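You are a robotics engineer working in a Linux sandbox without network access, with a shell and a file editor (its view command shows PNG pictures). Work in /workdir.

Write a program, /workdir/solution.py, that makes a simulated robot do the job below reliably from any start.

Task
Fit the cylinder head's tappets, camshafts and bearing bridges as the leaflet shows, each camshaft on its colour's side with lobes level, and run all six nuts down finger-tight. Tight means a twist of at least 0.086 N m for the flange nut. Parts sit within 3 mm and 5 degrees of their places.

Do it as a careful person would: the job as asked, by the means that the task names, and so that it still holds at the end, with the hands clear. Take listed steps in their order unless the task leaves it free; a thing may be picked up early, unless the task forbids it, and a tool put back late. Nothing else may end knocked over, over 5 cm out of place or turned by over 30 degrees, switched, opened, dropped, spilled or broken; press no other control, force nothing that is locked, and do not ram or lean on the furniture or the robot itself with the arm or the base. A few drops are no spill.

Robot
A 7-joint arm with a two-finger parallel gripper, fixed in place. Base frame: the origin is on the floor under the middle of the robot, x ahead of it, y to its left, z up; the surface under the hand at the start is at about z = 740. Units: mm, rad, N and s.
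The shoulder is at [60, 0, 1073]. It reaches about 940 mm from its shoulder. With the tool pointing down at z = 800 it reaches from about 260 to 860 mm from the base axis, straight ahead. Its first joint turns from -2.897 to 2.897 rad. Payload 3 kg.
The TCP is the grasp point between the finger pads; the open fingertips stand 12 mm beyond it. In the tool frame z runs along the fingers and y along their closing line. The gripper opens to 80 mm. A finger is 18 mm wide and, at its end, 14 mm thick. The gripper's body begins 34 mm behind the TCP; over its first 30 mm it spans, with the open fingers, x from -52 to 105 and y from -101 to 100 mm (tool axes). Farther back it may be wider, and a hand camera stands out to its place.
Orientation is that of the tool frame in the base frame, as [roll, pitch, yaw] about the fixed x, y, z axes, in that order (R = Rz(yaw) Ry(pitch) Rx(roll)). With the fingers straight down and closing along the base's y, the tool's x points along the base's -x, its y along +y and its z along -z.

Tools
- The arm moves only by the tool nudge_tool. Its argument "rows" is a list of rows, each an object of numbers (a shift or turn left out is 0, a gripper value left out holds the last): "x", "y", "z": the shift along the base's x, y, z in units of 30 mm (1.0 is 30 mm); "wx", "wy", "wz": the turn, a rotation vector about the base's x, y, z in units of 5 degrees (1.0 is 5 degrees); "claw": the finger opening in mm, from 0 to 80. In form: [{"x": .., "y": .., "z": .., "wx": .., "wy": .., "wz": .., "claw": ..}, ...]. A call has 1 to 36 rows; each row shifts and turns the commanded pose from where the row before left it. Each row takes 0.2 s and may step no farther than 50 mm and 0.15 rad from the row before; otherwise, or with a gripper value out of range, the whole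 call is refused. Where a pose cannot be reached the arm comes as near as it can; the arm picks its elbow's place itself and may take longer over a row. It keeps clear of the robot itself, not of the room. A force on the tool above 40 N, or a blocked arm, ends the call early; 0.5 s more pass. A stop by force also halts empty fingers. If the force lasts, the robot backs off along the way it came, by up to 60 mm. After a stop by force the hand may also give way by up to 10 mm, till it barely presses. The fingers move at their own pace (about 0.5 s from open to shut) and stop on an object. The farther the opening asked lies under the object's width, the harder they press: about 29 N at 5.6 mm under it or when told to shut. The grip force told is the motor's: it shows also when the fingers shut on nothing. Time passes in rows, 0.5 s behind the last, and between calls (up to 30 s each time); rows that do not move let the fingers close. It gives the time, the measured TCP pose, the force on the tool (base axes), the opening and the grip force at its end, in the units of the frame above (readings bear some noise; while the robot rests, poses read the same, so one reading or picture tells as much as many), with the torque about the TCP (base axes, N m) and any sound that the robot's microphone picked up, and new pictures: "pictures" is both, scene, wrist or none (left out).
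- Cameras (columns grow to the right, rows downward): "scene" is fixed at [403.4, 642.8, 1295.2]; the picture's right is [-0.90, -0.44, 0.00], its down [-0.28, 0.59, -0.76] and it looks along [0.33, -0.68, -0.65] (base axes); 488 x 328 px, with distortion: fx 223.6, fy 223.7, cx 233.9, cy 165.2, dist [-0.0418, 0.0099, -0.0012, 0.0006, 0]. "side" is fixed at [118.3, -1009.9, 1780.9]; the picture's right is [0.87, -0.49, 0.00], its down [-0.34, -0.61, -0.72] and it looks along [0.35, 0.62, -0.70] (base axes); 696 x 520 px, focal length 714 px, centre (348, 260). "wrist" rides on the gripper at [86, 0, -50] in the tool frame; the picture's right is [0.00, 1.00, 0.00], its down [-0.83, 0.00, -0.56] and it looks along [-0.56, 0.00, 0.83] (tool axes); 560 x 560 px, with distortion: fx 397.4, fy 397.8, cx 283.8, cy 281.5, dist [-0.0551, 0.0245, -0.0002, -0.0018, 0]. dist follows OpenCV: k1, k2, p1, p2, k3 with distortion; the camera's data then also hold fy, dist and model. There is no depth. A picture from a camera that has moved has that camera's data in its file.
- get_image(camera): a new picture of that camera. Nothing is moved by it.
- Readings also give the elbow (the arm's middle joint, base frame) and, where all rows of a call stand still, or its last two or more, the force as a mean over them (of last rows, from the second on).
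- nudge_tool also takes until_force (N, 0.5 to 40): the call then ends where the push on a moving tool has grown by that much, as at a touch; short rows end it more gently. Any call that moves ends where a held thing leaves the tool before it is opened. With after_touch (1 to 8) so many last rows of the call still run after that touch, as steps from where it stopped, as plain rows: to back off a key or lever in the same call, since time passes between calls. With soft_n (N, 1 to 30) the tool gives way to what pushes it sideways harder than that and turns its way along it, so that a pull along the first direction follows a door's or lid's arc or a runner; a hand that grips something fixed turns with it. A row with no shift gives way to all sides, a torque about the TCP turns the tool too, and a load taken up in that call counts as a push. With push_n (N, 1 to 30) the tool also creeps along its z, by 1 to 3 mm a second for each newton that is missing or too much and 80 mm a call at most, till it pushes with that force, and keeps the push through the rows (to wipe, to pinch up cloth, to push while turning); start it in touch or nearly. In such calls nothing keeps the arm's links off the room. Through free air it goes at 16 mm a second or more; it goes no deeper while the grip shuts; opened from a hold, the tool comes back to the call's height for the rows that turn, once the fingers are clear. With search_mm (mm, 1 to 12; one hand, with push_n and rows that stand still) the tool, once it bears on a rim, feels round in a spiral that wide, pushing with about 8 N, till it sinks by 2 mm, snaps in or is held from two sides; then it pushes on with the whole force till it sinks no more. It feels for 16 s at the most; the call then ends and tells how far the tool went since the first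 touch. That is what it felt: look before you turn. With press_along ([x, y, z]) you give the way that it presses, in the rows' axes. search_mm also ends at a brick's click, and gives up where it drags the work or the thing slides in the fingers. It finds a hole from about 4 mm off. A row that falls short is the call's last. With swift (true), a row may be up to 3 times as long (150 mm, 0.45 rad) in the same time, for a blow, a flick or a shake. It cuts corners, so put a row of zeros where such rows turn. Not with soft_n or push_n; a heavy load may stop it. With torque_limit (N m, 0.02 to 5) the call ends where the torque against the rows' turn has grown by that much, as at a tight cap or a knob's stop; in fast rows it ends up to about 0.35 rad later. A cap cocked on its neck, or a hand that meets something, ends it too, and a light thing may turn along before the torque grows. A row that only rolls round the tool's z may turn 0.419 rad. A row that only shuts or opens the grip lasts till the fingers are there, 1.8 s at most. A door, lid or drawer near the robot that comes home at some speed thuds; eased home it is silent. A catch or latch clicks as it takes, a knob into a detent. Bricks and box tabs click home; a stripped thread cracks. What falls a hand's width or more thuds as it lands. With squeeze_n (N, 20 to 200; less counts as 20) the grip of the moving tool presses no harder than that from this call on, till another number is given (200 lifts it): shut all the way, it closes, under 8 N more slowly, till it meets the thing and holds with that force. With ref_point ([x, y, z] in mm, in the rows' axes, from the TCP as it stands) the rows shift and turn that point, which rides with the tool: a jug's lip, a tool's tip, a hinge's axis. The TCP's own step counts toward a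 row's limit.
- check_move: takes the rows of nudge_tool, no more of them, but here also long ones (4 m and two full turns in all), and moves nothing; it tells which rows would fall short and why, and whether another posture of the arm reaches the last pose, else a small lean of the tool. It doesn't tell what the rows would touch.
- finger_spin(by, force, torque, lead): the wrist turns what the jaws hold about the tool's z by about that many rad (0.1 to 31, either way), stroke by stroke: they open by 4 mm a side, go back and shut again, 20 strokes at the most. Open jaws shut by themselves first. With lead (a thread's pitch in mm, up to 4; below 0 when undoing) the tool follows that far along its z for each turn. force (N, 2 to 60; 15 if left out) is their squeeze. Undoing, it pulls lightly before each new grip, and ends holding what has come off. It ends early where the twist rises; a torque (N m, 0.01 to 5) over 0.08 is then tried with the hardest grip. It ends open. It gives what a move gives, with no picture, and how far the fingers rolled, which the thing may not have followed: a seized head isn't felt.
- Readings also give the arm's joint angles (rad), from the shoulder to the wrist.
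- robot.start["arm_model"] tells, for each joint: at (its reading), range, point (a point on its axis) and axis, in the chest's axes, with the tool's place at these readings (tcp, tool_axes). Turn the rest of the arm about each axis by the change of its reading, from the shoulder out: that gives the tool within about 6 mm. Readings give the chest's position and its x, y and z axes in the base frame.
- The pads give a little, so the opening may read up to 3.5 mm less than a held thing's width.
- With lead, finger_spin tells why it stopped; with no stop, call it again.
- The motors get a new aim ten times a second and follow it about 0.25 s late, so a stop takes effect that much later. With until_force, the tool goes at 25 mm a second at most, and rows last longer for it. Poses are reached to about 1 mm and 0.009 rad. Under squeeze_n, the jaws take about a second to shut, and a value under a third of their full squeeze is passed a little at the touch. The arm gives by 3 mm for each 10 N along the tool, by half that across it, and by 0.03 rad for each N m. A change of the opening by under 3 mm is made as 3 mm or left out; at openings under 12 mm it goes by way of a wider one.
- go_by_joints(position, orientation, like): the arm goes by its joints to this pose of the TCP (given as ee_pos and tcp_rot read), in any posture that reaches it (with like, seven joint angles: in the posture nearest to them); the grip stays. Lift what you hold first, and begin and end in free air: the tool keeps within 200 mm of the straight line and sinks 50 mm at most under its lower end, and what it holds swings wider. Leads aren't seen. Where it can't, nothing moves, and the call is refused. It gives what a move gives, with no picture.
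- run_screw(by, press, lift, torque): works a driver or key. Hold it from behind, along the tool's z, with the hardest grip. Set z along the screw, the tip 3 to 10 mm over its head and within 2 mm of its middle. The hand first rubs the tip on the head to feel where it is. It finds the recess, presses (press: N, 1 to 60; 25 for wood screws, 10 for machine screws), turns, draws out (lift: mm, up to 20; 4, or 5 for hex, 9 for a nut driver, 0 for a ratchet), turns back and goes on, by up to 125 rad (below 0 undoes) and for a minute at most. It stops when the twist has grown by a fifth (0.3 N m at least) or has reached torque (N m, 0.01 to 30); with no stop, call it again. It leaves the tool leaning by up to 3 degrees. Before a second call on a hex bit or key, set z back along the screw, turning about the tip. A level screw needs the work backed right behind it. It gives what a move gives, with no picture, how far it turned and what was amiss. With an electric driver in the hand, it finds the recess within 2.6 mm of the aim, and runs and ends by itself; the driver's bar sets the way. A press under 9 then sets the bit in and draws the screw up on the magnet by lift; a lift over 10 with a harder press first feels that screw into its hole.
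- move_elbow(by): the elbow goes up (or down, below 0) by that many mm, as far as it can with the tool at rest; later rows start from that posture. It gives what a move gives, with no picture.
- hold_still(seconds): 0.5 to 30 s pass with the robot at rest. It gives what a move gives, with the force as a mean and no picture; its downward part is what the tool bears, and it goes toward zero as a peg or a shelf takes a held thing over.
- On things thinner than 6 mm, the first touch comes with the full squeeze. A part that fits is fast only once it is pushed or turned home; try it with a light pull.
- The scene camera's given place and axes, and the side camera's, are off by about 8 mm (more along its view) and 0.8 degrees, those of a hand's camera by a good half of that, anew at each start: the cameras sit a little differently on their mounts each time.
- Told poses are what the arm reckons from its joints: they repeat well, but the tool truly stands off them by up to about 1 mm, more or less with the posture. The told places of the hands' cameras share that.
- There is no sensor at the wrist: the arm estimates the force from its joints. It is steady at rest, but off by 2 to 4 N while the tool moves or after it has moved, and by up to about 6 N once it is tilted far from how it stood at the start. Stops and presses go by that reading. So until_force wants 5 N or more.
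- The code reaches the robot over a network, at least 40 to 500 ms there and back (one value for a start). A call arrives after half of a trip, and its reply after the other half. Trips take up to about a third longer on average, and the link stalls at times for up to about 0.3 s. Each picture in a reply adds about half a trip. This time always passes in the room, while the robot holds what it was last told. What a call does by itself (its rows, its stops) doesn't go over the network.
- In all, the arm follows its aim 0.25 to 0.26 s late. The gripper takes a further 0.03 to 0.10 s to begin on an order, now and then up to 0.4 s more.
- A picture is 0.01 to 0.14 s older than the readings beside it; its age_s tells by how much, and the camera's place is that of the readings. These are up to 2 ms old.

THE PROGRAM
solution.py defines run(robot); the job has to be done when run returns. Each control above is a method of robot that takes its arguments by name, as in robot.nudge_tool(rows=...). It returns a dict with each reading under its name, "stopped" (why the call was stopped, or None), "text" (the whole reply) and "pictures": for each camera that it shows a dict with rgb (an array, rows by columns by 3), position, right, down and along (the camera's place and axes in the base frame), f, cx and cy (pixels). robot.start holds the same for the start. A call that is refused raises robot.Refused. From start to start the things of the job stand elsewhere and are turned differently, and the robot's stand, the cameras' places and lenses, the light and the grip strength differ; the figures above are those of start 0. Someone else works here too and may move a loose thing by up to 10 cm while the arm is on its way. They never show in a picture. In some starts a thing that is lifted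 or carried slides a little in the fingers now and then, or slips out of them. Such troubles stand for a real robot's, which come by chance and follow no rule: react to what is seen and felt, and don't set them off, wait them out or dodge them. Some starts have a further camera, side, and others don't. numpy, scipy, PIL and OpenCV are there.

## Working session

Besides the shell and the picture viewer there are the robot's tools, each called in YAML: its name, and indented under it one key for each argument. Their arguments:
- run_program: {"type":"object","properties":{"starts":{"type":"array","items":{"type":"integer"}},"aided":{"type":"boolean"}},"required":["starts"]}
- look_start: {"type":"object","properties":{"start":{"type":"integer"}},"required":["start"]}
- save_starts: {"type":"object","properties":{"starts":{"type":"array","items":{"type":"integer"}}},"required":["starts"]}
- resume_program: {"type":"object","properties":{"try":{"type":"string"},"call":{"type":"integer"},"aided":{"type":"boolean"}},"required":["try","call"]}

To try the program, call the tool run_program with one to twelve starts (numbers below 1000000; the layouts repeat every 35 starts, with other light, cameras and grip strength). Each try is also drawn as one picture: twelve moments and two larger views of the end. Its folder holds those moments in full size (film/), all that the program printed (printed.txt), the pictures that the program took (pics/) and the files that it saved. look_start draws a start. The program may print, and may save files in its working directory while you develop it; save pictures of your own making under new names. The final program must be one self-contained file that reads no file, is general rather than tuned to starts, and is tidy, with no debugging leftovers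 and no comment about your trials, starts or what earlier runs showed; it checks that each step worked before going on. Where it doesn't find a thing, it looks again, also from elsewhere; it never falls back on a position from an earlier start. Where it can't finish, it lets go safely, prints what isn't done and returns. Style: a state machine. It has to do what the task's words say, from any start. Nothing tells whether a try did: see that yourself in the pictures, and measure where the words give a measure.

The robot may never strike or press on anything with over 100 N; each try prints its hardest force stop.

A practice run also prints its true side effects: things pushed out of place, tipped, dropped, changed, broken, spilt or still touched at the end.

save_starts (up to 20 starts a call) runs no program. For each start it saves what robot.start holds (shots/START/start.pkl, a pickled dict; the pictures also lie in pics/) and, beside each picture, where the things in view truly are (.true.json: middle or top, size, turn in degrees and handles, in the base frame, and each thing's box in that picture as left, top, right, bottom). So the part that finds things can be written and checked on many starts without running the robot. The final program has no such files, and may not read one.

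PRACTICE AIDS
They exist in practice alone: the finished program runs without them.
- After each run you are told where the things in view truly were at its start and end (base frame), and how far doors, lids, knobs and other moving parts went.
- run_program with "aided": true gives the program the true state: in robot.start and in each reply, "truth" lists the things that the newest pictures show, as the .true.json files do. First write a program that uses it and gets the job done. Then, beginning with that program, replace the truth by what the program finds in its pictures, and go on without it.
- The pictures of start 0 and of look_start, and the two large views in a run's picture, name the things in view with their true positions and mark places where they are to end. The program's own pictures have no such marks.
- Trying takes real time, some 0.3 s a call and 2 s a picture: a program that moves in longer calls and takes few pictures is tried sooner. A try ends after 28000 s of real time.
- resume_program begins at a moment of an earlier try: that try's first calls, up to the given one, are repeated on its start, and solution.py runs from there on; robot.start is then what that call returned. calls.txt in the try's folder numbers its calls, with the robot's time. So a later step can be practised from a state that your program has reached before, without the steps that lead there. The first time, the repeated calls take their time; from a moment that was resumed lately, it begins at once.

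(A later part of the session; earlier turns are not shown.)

```bash
cd /workdir && wc -l src/*.py && cat build.py && cat src/a_geometry.py src/b_shapes.py
```

```text
  168 src/a_geometry.py
  144 src/b_shapes.py
  356 src/c_vision.py
  215 src/d_arm.py
  207 src/e_kinds.py
  297 src/f_bench.py
  345 src/g_job.py
 1732 total
import sys, glob, re
dev = len(sys.argv) > 1
text = ''.join(open(f).read().rstrip('\n') + '\n\n\n' for f in sorted(glob.glob('/workdir/src/[a-y]_*.py'))).rstrip('\n') + '\n'
if dev:
    text += open('/workdir/dev/hooks.py').read() + f'LAST_STEP = {sys.argv[1]}\n' + ''.join(open(f).read() for f in sys.argv[2:])
else:
    text = ''.join(l for l in text.splitlines(True) if not l.rstrip().endswith('#dev'))
compile(text, 'solution.py', 'exec')
open('/workdir/solution.py', 'w').write(text)
print(len(text.splitlines()), 'lines')
"""Fits a cylinder head's tappets, camshafts, bearing bridges and nuts.

Units are mm, rad, N and s. Poses are 4 x 4 matrices. In the head's frame x runs along the
camshafts away from the sprockets, y towards the inlet side and z up from the deck.
"""
from dataclasses import dataclass, field
from enum import Enum, auto
from functools import cache
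from itertools import product

import cv2
import numpy as np
from numpy.linalg import inv, norm
from scipy import ndimage, optimize, signal
from scipy.spatial import ConvexHull
from scipy.spatial.transform import Rotation

X, Y, Z = np.eye(3)
DEG = np.pi / 180
TABLE = 740.0
DECK = TABLE + 100


# ---------------------------------------------------------------- geometry

def unit(v):
    return v / (norm(v, axis=-1, keepdims=True) + 1e-12)


def wrap(angle, period=2 * np.pi):
    return (angle + period / 2) % period - period / 2


def heading(v):
    return np.arctan2(v[1], v[0])


def shift(x=0.0, y=0.0, z=0.0):
    pose = np.eye(4)
    pose[:3, 3] = x, y, z
    return pose


def turn(vector, about=(0, 0, 0)):
    """The rotation by a rotation vector about a point."""
    pose = np.eye(4)
    pose[:3, :3] = Rotation.from_rotvec(vector).as_matrix()
    pose[:3, 3] = about - pose[:3, :3] @ about
    return pose


def turn_of(pose):
    return Rotation.from_matrix(pose[:3, :3]).as_rotvec()


def at(pose):
    return pose[:3, 3]


def alike(pose, other, distance, angle):
    return norm(at(pose) - at(other)) < distance and norm(turn_of(pose @ inv(other))) < angle


def carried(pose, points):
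    return np.asarray(points, float) @ pose[:3, :3].T + at(pose)


def frame(position, x_axis, y_axis, z_axis):
    axes = Rotation.from_matrix(np.array([x_axis, y_axis, z_axis], float).T)
    return shift(*position) @ turn(axes.as_rotvec())


def flat(x, y, z, yaw):
    return shift(x, y, z) @ turn(yaw * Z)


def ring(radius, x=0.0, y=0.0, corners=48):
    angles = np.arange(corners) * 2 * np.pi / corners
    return np.c_[x + radius * np.cos(angles), y + radius * np.sin(angles)]


def oblong(x0, x1, y0, y1):
    return np.array([[x0, y0], [x1, y0], [x1, y1], [x0, y1]], float)


def hull(*outlines):
    points = np.concatenate(outlines)
    return points[ConvexHull(points).vertices]


def lifted(outline, z):
    return np.c_[outline, np.full(len(outline), float(z))]


def trace(corners, pitch, closed=True):
    """Points with their tangents along a polyline, as an array of n x 2 x 3."""
    corners = np.r_[corners, corners[:1]] if closed else np.asarray(corners)
    sides = np.diff(corners, axis=0)
    ends = np.cumsum(norm(sides, axis=1))
    count = max(2, int(ends[-1] / pitch))
    runs = (np.arange(count) + 0.5) * ends[-1] / count
    side = np.searchsorted(ends, runs)
    tangents = unit(sides[side])
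    return np.stack([corners[side + 1] - tangents * (ends[side] - runs)[:, None], tangents], 1)


def traced_in(pose, curve):
    return np.stack([carried(pose, curve[:, 0]), curve[:, 1] @ pose[:3, :3].T], 1)


class Prism:
    """A convex outline (anticlockwise) drawn out from z0 to z1 of its own frame."""

    def __init__(self, outline, z0, z1, pose=np.eye(4)):
        self.outline, self.z0, self.z1, self.pose = outline, z0, z1, pose
        self.corners = carried(pose, np.r_[lifted(outline, z0), lifted(outline, z1)])
        self.inverse = inv(pose)
        self.faces = self.outward(outline)
        coarse = outline[::1 + len(outline) // 25]
        sides = self.outward(coarse)
        self.normals = np.r_[lifted(sides, 0), [Z, -Z]]
        self.offsets = np.r_[(sides * coarse).sum(1), z1, -z0]

    @staticmethod
    def outward(outline):
        sides = np.roll(outline, -1, 0) - outline
        return unit(np.c_[sides[:, 1], -sides[:, 0]])

    def rim(self, z, pitch):
        return traced_in(self.pose, trace(lifted(self.outline, z), pitch))

    def flanks(self, eye, pitch):
        """The lines along the prism that bound it as seen from the eye."""
        facing = (self.faces * (carried(self.inverse, eye)[:2] - self.outline)).sum(1) > 0
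        lines = [trace([[*corner, self.z0 + 0.7], [*corner, self.z1 - 0.7]], pitch, False)
                 for corner in self.outline[facing != np.roll(facing, 1)]]
        return [traced_in(self.pose, line) for line in lines]

    def hides(self, points, eye, grown=-0.2):
        points, eye = carried(self.inverse, points), carried(self.inverse, eye)
        room = self.offsets + grown - points @ self.normals.T
        rate = (eye - points) @ self.normals.T
        rate[np.abs(rate) < 1e-9] = 1e-9
        enters = np.where(rate < 0, room / rate, 0).max(1)
        leaves = np.where(rate > 0, room / rate, 1).min(1)
        return leaves > np.maximum(enters, 0)


def block(x0, x1, y0, y1, z0, z1):
    return Prism(oblong(x0, x1, y0, y1), z0, z1)


def corners_of(solids, pose):
    return [carried(pose, solid.corners) for solid in solids]


def skin(solids, pitch):
    """Points all over the surfaces of solids."""
    points = []
    for solid in solids:
        rim = np.r_[trace(lifted(solid.outline, 0), pitch)[:, 0, :2], solid.outline[::1 + len(solid.outline) // 9]]
        layers = [lifted(rim, z) for z in np.linspace(solid.z0, solid.z1, 2 + int((solid.z1 - solid.z0) / pitch))]
        grid = np.mgrid[tuple(slice(low, high, pitch) for low, high in zip(rim.min(0), rim.max(0)))].reshape(2, -1).T
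        inside = grid[np.all(grid @ solid.normals[:-2, :2].T < solid.offsets[:-2], 1)]
        points.append(carried(solid.pose, np.concatenate(layers + [lifted(inside, solid.z0), lifted(inside, solid.z1)])))
    return np.concatenate(points)


# ---------------------------------------------------------------- the things' shapes

class Shape:
    """A thing's solids, the edges that show on it and spots of known tint, in its own frame."""

    def __init__(self, name, solids, curves, rounds=(), spots=None, pitch=2.0):
        self.name, self.solids, self.rounds, self.pitch = name, solids, rounds, pitch
        self.curves = np.concatenate(curves)
        self.spots = spots or {}
        self.corners = np.concatenate([solid.corners for solid in solids])
        self.radius = norm(self.corners, axis=1).max()
        self.skin = skin(solids, 8)

    def hides(self, points, eye, grown=-0.2):
        return np.any([solid.hides(points, eye, grown) for solid in self.solids], 0)

    def edges(self, eye):
        flanks = [line for solid in self.rounds for line in solid.flanks(eye, self.pitch)]
        edges = np.concatenate([self.curves] + flanks)
        return edges[~self.hides(edges[:, 0], eye)]


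@dataclass(eq=False)
class Stance:
    """A way in which a shape may come to lie: its pose over its support, and spots of known tint on and round it."""
    shape: Shape
    pose: np.ndarray
    yaws: range
    spots: dict


def circle(radius, z, pitch, x=0.0, y=0.0):
    return trace(lifted(ring(radius, x, y), z), pitch)


def dots(radius, z, x=0.0, y=0.0):
    return lifted(ring(radius, x, y, 10), z)


def lattice(xs, ys, zs):
    return np.array(list(product(xs, ys, zs)), float)


WALLS = (-100, 0, 100)
WALL_TOP = 24
BORES = (-69, -31, 31, 69)
SIDES = {'blue': 40, 'red': -40}
STUDS = (-69, 69)
STUD_TOP = 55.5
BUCKET = {'blue': 16.0, 'red': 14.0}
ALONG_X, ALONG_Y = frame((0, 0, 0), Y, Z, X), frame((0, 0, 0), Z, X, Y)


def head_shape():
    studs = [Prism(ring(3.95, x, y), WALL_TOP, STUD_TOP) for x in WALLS for y in STUDS]
    walls = [block(x - 9, x + 9, y0, y1, 0, WALL_TOP)
             for x in WALLS for y0, y1 in ((-81, -51), (-29, 29), (51, 81))]
    saddles = [block(x - 9, x + 9, -51, 51, 0, 13) for x in WALLS]
    body = [block(-109, 109, -85, 85, -100, -1.2), block(109, 135, -14, 14, -70, -35),
            block(-100, 100, -92, 92, -80, -25), block(-112, 112, -88, 88, -100, -90),
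            block(-110, -72, -116, 116, -100, -90), block(72, 110, -116, 116, -100, -90)]
    curves = [wall.rim(WALL_TOP, 7) for wall in walls]
    curves += [circle(11.2, 0, 4, x) for x in (-50, 50)]
    spots = {'dark': []}
    for colour, y in SIDES.items():
        curves += [circle(BUCKET[colour] + 0.5, -1.1, 4, x, y) for x in BORES]
        spots['dark'] += [dots(8, 0, x, y) for x in BORES]
        label = np.sign(y) * 73.45
        curves += [trace(lifted(oblong(x - 34, x + 34, label - 7.5, label + 7.5), 0.3), 6) for x in (-50, 50)]
        spots[colour] = [np.array([[x, label + dy, 0] for x in (-78, -72, -28, -22, 22, 28, 72, 78)
                                   for dy in (-4, 4)])]
    return Shape('head', studs + walls + saddles + body, curves, studs, spots, 4)


def tappet_shape(colour):
    radius = BUCKET[colour]
    body = Prism(ring(radius), -13, 13)
    curves = [circle(6, 13.3, 1.5), circle(radius - 2.7, 13.3, 1.8)] + [circle(radius, z, 3) for z in (-2, 1.6)]
    curves += [circle(radius - 0.15, z, 3) for z in (-12.85, 12.85)]
    spots = {colour: [dots(3.5, 13.3)], 'grey': [dots(radius - 4.8, 13.3)]}
    return Shape(colour + ' tappet', [body], curves, [body], spots, 3)


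def camshaft_shape(colour):
    def length(outline, x0, x1):
        return Prism(outline, x0, x1, ALONG_X)

    shaft = length(ring(11), -111.3, 112.5)
    collar, hub = length(ring(16), -88.6, -85), length(ring(16), -128, -111.3)
    sprocket = length(ring(28.5), -132, -127)
    lobes = [length(hull(ring(15), ring(6, np.sign(x) * 17, 0, 24)), x - 6, x + 6) for x in BORES]
    curves = [solid.rim(end, 4) for solid in lobes + [collar] for end in (solid.z0, solid.z1)]
    curves += [hub.rim(hub.z1, 4), shaft.rim(shaft.z1, 4)]
    curves += [traced_in(ALONG_X, circle(11.1, x, 4)) for x in (-58, -42, 42, 58)]
    spots = {colour: [carried(ALONG_X, dots(11.2, x)) for x in (-54, -50, -46, 46, 50, 54)]}
    return Shape(colour + ' camshaft', [shaft, collar, hub, sprocket] + lobes, curves,
                 [shaft, hub] + lobes, spots, 3.5)


def bridge_shape():
    body = Prism(hull(ring(9, 0, -71, 32), ring(9, 0, 71, 32)), -11, 11)
    curves = [body.rim(11, 3)] + [circle(4.6, 11, 1.2, 0, y) for y in STUDS]
    spots = {'grey': [np.array([[x, y, 11] for x in (-5, 5) for y in range(-60, 61, 10)])]}
    return Shape('bridge', [body], curves, (), spots)


def band_shape():
    """One of the two coloured bands of a camshaft."""
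    shaft = Prism(ring(11), -13, 13, ALONG_Y)
    return Shape('band', [shaft], [traced_in(ALONG_Y, circle(11.1, y, 2)) for y in (-8, 8)], [shaft])


def eye_shape():
    """The top of one of the two ends of a bridge, round its hole."""
    end = np.r_[[(-9, 14)], ring(9, 0, -2, 16)[8:], [(9, -2), (9, 14)]]
    curves = [trace(lifted(end, 0), 2, False), circle(4.6, 0, 1.5)]
    return Shape('eye', [Prism(end, -22, 0)], curves)


def nut_shape():
    hexagon, flange = Prism(ring(7.55, corners=6), -4.5, 6), Prism(ring(8.45), -6, -4.5)
    curves = [hexagon.rim(6, 1.2), circle(4.25, 6, 1.5), flange.rim(-6, 1.5)]
    spots = {'dark': [dots(5.5, 6), dots(2, 6)], 'wood': [dots(15, -6)]}
    return Shape('nut', [hexagon, flange], curves, [hexagon], spots, 1.5)


def hand_shape(opening):
    half = opening / 2
    fingers = [Prism(hull(oblong(s * half, s * (half + 14), -9, 12), oblong(s * (half + 8), s * (half + 27), -40, -34)),
                     -9.5, 9.5, ALONG_X) for s in (-1, 1)]
    body = [Prism(hull(oblong(-40, -34, -21, 21), oblong(-105, -85, -32, 32)), -102, 102, ALONG_Y),
            Prism(hull([(-51, 96), (-68, 121), (-93, 104), (-76, 78)]), -22, 22, ALONG_Y),
            Prism(hull([(-68, 90), (-82, 96), (-114, 35), (-98, 30)]), -8, 8, ALONG_Y), block(-53, -28, -22, 22, -92, -52)]
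    wrist = [Prism(hull(ring(46, corners=12), oblong(-38, 38, -118, 0)), -160, -104), Prism(ring(52, corners=12), -270, -160)]
    return fingers, body, wrist


HEAD, BRIDGE, NUT, BAND, EYE = head_shape(), bridge_shape(), nut_shape(), band_shape(), eye_shape()
TAPPETS = {colour: tappet_shape(colour) for colour in SIDES}
CAMSHAFTS = {colour: camshaft_shape(colour) for colour in SIDES}
HEAD_BULK = block(-110, 110, -88, 88, -100, WALL_TOP + 2).corners
RACK = [block(-114, 112, -26, 26, -42, -30)] + [block(x - 8, x + 8, -26, 26, -42, -1) for x in (-101, 100)]
```

```bash
cd /workdir && cat src/c_vision.py
```

```text
# ---------------------------------------------------------------- vision

MOUNT = frame((86.3, 0, -50.8), Y, (-0.827, 0, -0.5622), (-0.5622, 0, 0.827))
MOUNT_PLAY, HEAD_PLAY = (5, 5, 5, 0.01, 0.01, 0.01), (8, 8, 2, 0, 0, 0.05)
CLOSING_IN = (5, 4, 3, 3, 2, 2)    # how far from a shape's edges, in pixels, those of the picture are sought


class View:
    """One picture with its camera; for the hand's camera also the tool's pose and the fingers."""

    def __init__(self, picture, opening=None, correction=np.eye(4)):
        self.rgb = picture['rgb']
        self.tones = cv2.GaussianBlur(np.sqrt(self.rgb.astype(np.float32) + 8) * 16, (0, 0), 0.6)
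        self.focal = np.array([picture['f'], picture.get('fy', picture['f'])])
        self.centre = np.array([picture['cx'], picture['cy']])
        self.lens = np.array(picture.get('dist', [0] * 5), float)
        self.told = frame(picture['position'], picture['right'], picture['down'], picture['along'])
        self.camera = self.told @ correction
        self.tool = self.told @ inv(MOUNT)
        self.opening = opening  #dev
        self.fingers = self.silhouette(corners_of(hand_shape(opening)[0], self.tool) if opening is not None else ())

    def project(self, points):
        """Pixels of points, and whether they lie in the picture."""
        local = (points - at(self.camera)) @ self.camera[:3, :3]
        x, y = (np.clip(local[..., i] / np.maximum(local[..., 2], 1), -1.5, 1.5) for i in (0, 1))
        k1, k2, p1, p2, k3 = self.lens
        r = x * x + y * y
        gain = 1 + r * (k1 + r * (k2 + r * k3))
        pixels = np.stack([x * gain + 2 * p1 * x * y + p2 * (r + 2 * x * x),
                           y * gain + 2 * p2 * x * y + p1 * (r + 2 * y * y)], -1) * self.focal + self.centre
        size = np.array(self.rgb.shape[1::-1])
        return pixels, (local[..., 2] > 10) & np.all((pixels > 3) & (pixels < size - 4), -1)

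    def silhouette(self, bodies):
        """A mask of the pixels that show convex bodies, which are given by their corners."""
        mask = np.zeros(self.rgb.shape[:2], np.uint8)
        for corners in bodies:
            outline = cv2.convexHull(self.project(corners)[0].astype(np.int32))
            cv2.fillConvexPoly(mask, outline, 1)
            cv2.polylines(mask, [outline], True, 1, 7)
        return mask

    def blinded(self, pixels, blinds=()):
        """Which pixels show the fingers, or one of the convex bodies `blinds`."""
        return self.sample(self.fingers | self.silhouette(blinds) if blinds else self.fingers, pixels) > 0

    def shows(self, points, covers=()):
        """Which points are in the picture, and hidden neither by the fingers nor by (shape, pose) covers."""
        pixels, shown = self.project(points)
        shown &= ~self.blinded(pixels)
        for shape, pose in covers:
            if shown.any():
                back = inv(pose)
                shown[shown] = ~shape.hides(carried(back, points[shown]), carried(back, at(self.camera)), 0.3)
        return shown

    @staticmethod
    def sample(image, pixels):
        where = [pixels[..., 1], pixels[..., 0]]
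        if image.ndim == 2:
            return ndimage.map_coordinates(image, where, order=0, mode='nearest')
        return np.stack([ndimage.map_coordinates(image[..., i], where, order=1, mode='nearest') for i in range(3)], -1)

    def edge_offsets(self, pixels, normals, reach):
        """Along each normal, the offset in pixels of the likeliest edge within reach, and its contrast."""
        steps = np.arange(-reach - 1, reach + 1.01, 0.5)
        profile = self.sample(self.tones, pixels[:, None] + steps[None, :, None] * normals[:, None])
        slope = norm(profile[:, 2:] - profile[:, :-2], axis=2) / np.sqrt(3)
        peak = (slope[:, 1:-1] >= slope[:, :-2]) & (slope[:, 1:-1] > slope[:, 2:])
        merit = peak * slope[:, 1:-1] * np.exp(-(steps[2:-2] / reach) ** 2)
        best, rows = merit.argmax(1) + 1, np.arange(len(pixels))
        before, top, after = (slope[rows, best + i] for i in (-1, 0, 1))
        offsets = steps[best + 1] + 0.25 * (before - after) / np.minimum(before - 2 * top + after, -1e-6)
        return offsets, np.where(merit.max(1) > 0, top, 0)


def measure_edges(shape, pose, view, reach, covers):
    """Compares a shape's edges with a picture: points, pixels per mm across them, offsets and contrasts."""
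    edges = traced_in(pose, shape.edges(carried(inv(pose), at(view.camera))))
    edges = edges[view.shows(edges[:, 0], covers)]
    points = edges[:, 0]
    pixels = view.project(points)[0]
    jacobian = np.stack([view.project(points + 0.05 * axis)[0] - pixels for axis in (X, Y, Z)], -1) / 0.05
    tangents = unit(np.einsum('nij,nj->ni', jacobian, edges[:, 1]))
    normals = np.c_[-tangents[:, 1], tangents[:, 0]]
    offsets, contrasts = view.edge_offsets(pixels, normals, reach)
    return points, np.einsum('ni,nij->nj', normals, jacobian), offsets, contrasts


def weights_of(offsets, contrasts, reach):
    return (contrasts > 4) * np.minimum(contrasts / 16, 1) / (1 + (offsets / max(0.4, reach / 4)) ** 2)


def twist_rows(points, gradients, pose):
    """How the edge offsets change with a shift and a turn in the axes of a pose."""
    moments = np.cross(points - at(pose), gradients)
    return np.c_[gradients @ pose[:3, :3], moments @ pose[:3, :3]]


def twisted(twist):
    return shift(*twist[:3]) @ turn(twist[3:])


def fit(shape, pose, views, freedom, reaches, covers=(), pivot=None):
    """Moves a shape onto its edges in the pictures. Returns its pose and the share of its edges that are found.

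    `freedom` gives how far each of the three shifts and three turns may be expected to go (0 holds it),
    in the frame `pivot`, which is the shape's own by default.
    """
    freedom, gone = np.asarray(freedom, float), np.zeros(6)
    pivot = pose if pivot is None else pivot
    riding = inv(pivot) @ pose
    found = np.zeros(0)
    for reach in reaches:
        points, gradients, offsets, contrasts = (np.concatenate(column) for column in zip(
            *(measure_edges(shape, pivot @ riding, view, reach, covers) for view in views)))
        rows = twist_rows(points, gradients, pivot) * freedom
        weighted = rows.T * weights_of(offsets, contrasts, reach)
        step = np.linalg.solve(weighted @ rows + 2 * np.eye(6), weighted @ offsets - 2 * gone)
        gone += step
        pivot = pivot @ twisted(step * freedom)
        slack = 0.5 + 0.15 * norm(gradients, axis=1)
        found = (np.abs(offsets - rows @ step) < slack) * np.clip(contrasts / 4 - 0.7, 0, 1)
    return pivot @ riding, found.sum() / max(len(found), 0.25 * len(shape.curves))


def twists(x=(0,), y=(0,), z=(0,), roll=(0,), pitch=(0,), yaw=(0,)):
    """All combinations of some shifts and of some turns, which are given in degrees."""
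    return np.array(list(product(x, y, z, roll, pitch, yaw))) * [1, 1, 1, DEG, DEG, DEG]


def best_fit(shape, pose, views, freedom, starts, covers=(), pivot=None):
    """The best of the fits that begin at a pose displaced by each of the twists `starts`, in the frame `pivot`.

    Of fits that are about as good, the one that is displaced the least is taken.
    """
    pivot = pose if pivot is None else pivot

    def tried(start, reaches):
        found, quality = fit(shape, start, views, freedom, reaches, covers, start @ inv(pose) @ pivot)
        change = inv(pivot) @ found @ inv(pose) @ pivot
        return quality - 0.004 * norm(at(change)) - 0.15 * norm(turn_of(change)[:2]), found, quality

    rough = sorted((tried(pivot @ twisted(start) @ inv(pivot) @ pose, (7, 5, 3)) for start in starts), key=lambda r: -r[0])
    return max((tried(found, CLOSING_IN) for _, found, _ in rough[:4]), key=lambda r: r[0])[1:]


def reconcile(head, views):
    """Finds the head in each picture by itself. Then shifts it and the camera's mount so that the pictures agree."""
    marks = lifted(oblong(-80, 80, -60, 60), 10)
    yaws = heading(head[:, 0]) + np.arange(-8, 9, 2) * DEG
    sightings = []
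    for view in views:
        pose = Plan([view], at(head), 200, 2).seek(HEAD, shift(z=DECK), yaws, 1)[0][1]
        pose = fit(HEAD, pose, [view], (4, 4, 6, 0.01, 0.01, 0.02), (6, 6, 5, 4, 3, 3, 2))[0]
        sightings.append(view.project(carried(pose, marks))[0])

    def misfit(values):
        mount, moved = (values * np.r_[MOUNT_PLAY, HEAD_PLAY]).reshape(2, 6)
        for view in views:
            view.camera = view.told @ twisted(mount)
        shown = [view.project(carried(head @ twisted(moved), marks))[0] for view in views]
        return np.r_[np.ravel(shown) - np.ravel(sightings), 0.5 * values]

    values = optimize.least_squares(misfit, np.zeros(12), loss='soft_l1').x
    misfit(values)
    return head @ twisted(values[6:] * HEAD_PLAY)


def calibrate(head, marks, views, reaches):
    """Refines the head's pose and the way that the hand camera truly sits on its mount.

    `marks` are (shape, pose) of round things on the bench that serve as further landmarks.
    """
    correction = inv(views[0].told) @ views[0].camera
    poses = [head] + [pose for _, pose in marks]
    freedom = np.r_[MOUNT_PLAY, HEAD_PLAY, np.tile([3, 3, 0.3, 0, 0, 0], len(marks))]
    for reach in reaches:
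        matrix, vector = np.eye(len(freedom)), np.zeros(len(freedom))
        vector[:6] = -np.r_[at(correction), turn_of(correction)] / freedom[:6]
        for view in views:
            for i, shape in enumerate([HEAD] + [shape for shape, _ in marks]):
                covers = [(HEAD, poses[0])] if i else []
                points, gradients, offsets, contrasts = measure_edges(shape, poses[i], view, reach, covers)
                rows = np.zeros((len(points), len(freedom)))
                rows[:, :6] = -twist_rows(points, gradients, view.camera)
                rows[:, 6 * i + 6:6 * i + 12] = twist_rows(points, gradients, poses[i])
                rows *= freedom
                weighted = rows.T * weights_of(offsets, contrasts, reach)
                matrix += weighted @ rows
                vector += weighted @ offsets
        steps = (np.linalg.solve(matrix, vector) * freedom).reshape(-1, 6)
        correction = correction @ twisted(steps[0])
        poses = [pose @ twisted(step) for pose, step in zip(poses, steps[1:])]
        for view in views:
            view.camera = view.told @ correction
    return poses[0], correction


def tints(rgb, ground):
    """How far colours are blue, red, grey, wooden and dark against the ground's brightness, from 0 to 1."""
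    r, g, b = np.moveaxis(rgb.astype(np.float32) + 6, -1, 0)
    return {'blue': np.clip(((b - r) / (b + r) - 0.08) / 0.15, 0, 1),
            'red': np.clip(((r - g) / (r + g) - 0.7 * np.abs(g - b) / (g + b) - 0.08) / 0.15, 0, 1),
            'grey': np.clip((0.28 - (r - b) / (r + b)) / 0.12, 0, 1),
            'wood': np.clip(((r - b) / (r + b) - 0.12) / 0.1, 0, 1),
            'dark': np.clip((0.75 - g / (ground + 6)) / 0.3, 0, 1),
            'light': np.clip((g / (ground + 6) - 0.35) / 0.3, 0, 1)}


class Plan:
    """The pictures laid onto a level plane: a grid of edge directions and tints in which shapes are sought."""

    def __init__(self, views, centre, half, step, blinds=()):
        self.step, self.z = step, centre[2]
        self.origin = np.array(centre[:2]) - half
        self.eye = np.mean([at(view.camera) for view in views], 0)
        run = np.arange(0, 2 * half, step)
        self.points = np.stack(np.broadcast_arrays(
            self.origin[0] + run[:, None], self.origin[1] + run[None, :], self.z), -1)
        self.seen, self.layers = np.zeros(self.points.shape[:2]), {}
        for view in views:
            self.add(view, blinds)
        self.layers = {name: layer / np.maximum(self.seen, 1) for name, layer in self.layers.items()}

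    def add(self, view, blinds):
        pixels, shown = view.project(self.points)
        shown &= ~view.blinded(pixels, blinds)
        if shown.sum() < 50:
            return
        pixels = pixels.astype(np.float32)
        spread = np.median(norm(np.diff(pixels, axis=0), axis=-1)[shown[1:]])
        rgb, tones = (cv2.remap(cv2.GaussianBlur(image, (0, 0), 0.3 + 0.35 * spread), pixels, None, cv2.INTER_LINEAR)
                      for image in (view.rgb, view.tones))
        slope = np.gradient(tones, axis=0) + 1j * np.gradient(tones, axis=1)
        energy = ndimage.gaussian_filter((np.abs(slope) ** 2).mean(-1), 0.7)
        floor = 6 + 4 * np.median(energy[shown])
        ground = ndimage.grey_closing(ndimage.uniform_filter(rgb[..., 1].astype(np.float32), 3), int(36 / self.step))
        layers = tints(rgb, ground)
        layers['edge'] = ndimage.gaussian_filter((slope ** 2).mean(-1), 0.7) / (energy + floor)
        for name, layer in layers.items():
            self.layers[name] = self.layers.get(name, 0) + layer * shown
        self.seen += shown

    def covers(self, point, radius):
        """Whether the pictures show all the plane round a point."""
        cells = np.rint((point[:2] + ring(radius, corners=8) - self.origin) / self.step).astype(int)
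        return bool(np.all((cells >= 0) & (cells < len(self.seen))) and self.seen[tuple(cells.T)].all())

    def match(self, shape, pose, sight):
        """How well a shape, posed relative to the plane and seen along `sight`, matches at each cell."""
        size = int((shape.radius + 12) * 1.5 / self.step)

        def stamp(points, values):
            cells = np.rint((points - points[:, 2:] * sight / sight[2])[:, :2] / self.step).astype(int)
            kernel = np.zeros((2 * size + 1,) * 2, type(values.flat[0]))
            np.add.at(kernel, tuple(np.clip(size - cells, 0, 2 * size).T), values / len(values))
            return kernel

        eye = carried(inv(pose), 1e4 * sight)
        edges = traced_in(pose, shape.edges(eye))
        tangents = edges[:, 1] - edges[:, 1, 2:] * sight / sight[2]
        kernel = stamp(edges[:, 0], -np.exp(-2j * heading(tangents.T)))
        score = signal.fftconvolve(self.layers['edge'], kernel, 'same').real
        for tint, spots in shape.spots.items():
            spots = np.concatenate(spots)
            spots = carried(pose, spots[~shape.hides(spots, eye)])
            if len(spots):
                kernel = stamp(spots, np.full(len(spots), 0.7 / len(shape.spots)))
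                score = score + signal.fftconvolve(self.layers[tint], kernel, 'same')
        return score

    def match_at(self, stance, yaw, places):
        """How well a shape in a stance matches at places off the plane. The plan has to be of one picture."""
        def behind(layer, points):
            x, y, z = (origins[:, i, None] + points[:, i].astype(np.float32) for i in range(3))
            scale = np.float32((self.z - self.eye[2]) / self.step) / np.minimum(z, -1)
            rows, columns = (np.clip(run * scale + np.float32(start), 0, len(self.seen) - 1).astype(np.int32)
                             for run, start in zip((x, y), (self.eye[:2] - self.origin) / self.step + 0.5))
            return self.layers[layer][rows, columns]

        origins, sight = (places - self.eye).astype(np.float32), self.eye - places.mean(0)
        pose = turn(yaw * Z) @ stance.pose
        edges = traced_in(pose, stance.shape.edges(carried(inv(pose), sight)))
        tangents = edges[:, 1] - edges[:, 1, 2:] * sight / sight[2]
        lines = (behind('edge', edges[:, 0]) @ -np.exp(-2j * heading(tangents.T))).real / max(1, len(edges))
        return lines + np.prod([behind(tint, carried(turn(yaw * Z), spots)).mean(1) for tint, spots in stance.spots.items()], 0)

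    def seek(self, shape, rest, yaws, count, sight=Z):
        """The best matching poses of a shape with their scores. `rest` is its pose over the origin."""
        if not self.layers:
            return []
        scores = np.array([self.match(shape, flat(0, 0, -self.z, yaw) @ rest, sight).astype(np.float32) for yaw in yaws])
        best = scores.max(0)
        peaks = np.argwhere(best == ndimage.maximum_filter(best, int(14 / self.step)))
        peaks = peaks[np.argsort(-best[tuple(peaks.T)])[:count]]
        return [(best[i, j], flat(*self.points[i, j, :2], 0, yaws[scores[:, i, j].argmax()]) @ rest) for i, j in peaks]


def sweep(stances, places, views, step, covers):
    """Tries small shapes in each of their stances and yaws at many places. Yields the best (score, pose) pairs of each."""
    tiles = np.unique(places // 100, axis=0, return_inverse=True)[1].ravel()
    batches, seen = [], np.zeros(len(places))
    for view in views:
        shown = view.shows(places + 12 * Z, covers)
        if shown.any():
            middle = places[shown].mean(0)
            plan = Plan([view], middle, 40 + min(400, 1.3 * np.abs(places[shown] - middle).max()), step)
            batches += [(plan, shown & (tiles == tile)) for tile in np.unique(tiles[shown]) if plan.layers]
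            seen += shown
    for stance in stances:
        for yaw in np.array(stance.yaws) * DEG:
            scores = np.zeros(len(places))
            for plan, chosen in batches:
                scores[chosen] += plan.match_at(stance, yaw, places[chosen]) / (seen[chosen] + 0.3)
            for _ in range(5):
                place, score = places[scores.argmax()], scores.max()
                scores[norm(places - place, axis=1) < 14] = 0
                if score > 0.3:
                    yield score, flat(*place, yaw) @ stance.pose


def other_things(views, head):
    """The leaflet and whatever else stands behind the head, as solids in the head's frame: where no wood shows."""
    grid = np.moveaxis(np.mgrid[-750:750:6, 120:520:6], 0, -1).astype(float)
    points = carried(head, np.concatenate([grid, np.full_like(grid[..., :1], -98)], -1))
    warmths = []
    for view in views:
        r, g, b = np.moveaxis(cv2.GaussianBlur(view.rgb, (0, 0), 1.5).astype(np.float32) + 3, -1, 0)
        warmths.append((r - b) / (r + b) * (r < 1.7 * g))
    wood = np.percentile(warmths, 70)
    seen, bare = np.zeros((2,) + grid.shape[:2], bool)
    for view, warmth in zip(views, warmths):
        pixels, shown = view.project(points)
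        shown &= ~view.blinded(pixels, [carried(head, HEAD_BULK)])
        wooden = cv2.morphologyEx((warmth > 0.75 * wood).astype(np.uint8), cv2.MORPH_OPEN, np.ones((13, 13)))
        bare |= shown & (view.sample(wooden, pixels) > 0)
        seen |= shown
    labels, count = ndimage.label(ndimage.binary_opening(seen & ~bare, np.ones((9, 9))))
    solids = []
    for mask in (labels == label for label in range(1, count + 1)):
        front = np.array([grid[i, mask[i].argmax()] for i in np.flatnonzero(mask.any(1))])
        if np.ptp(front[:, 0]) < 250 or np.median(front[:, 1]) > 380:
            solids.append(Prism(hull(grid[mask]), -100, 40))
            continue
        gap = len(front) // 3
        slope = np.median((front[gap:, 1] - front[:-gap, 1]) / (front[gap:, 0] - front[:-gap, 0]))
        foot = flat(0, np.median(front[:, 1] - slope * front[:, 0]) - 9, -100, np.arctan(slope))
        along = carried(inv(foot), lifted(front, -100))
        along = along[np.abs(along[:, 1]) < 30, 0]
        solids += [Prism(oblong(along.min() - 8, along.max() + 8, height * np.tan(30 * DEG), 260), 0, height + 18, foot)
                   for height in range(0, 270, 18)]
    return solids
```

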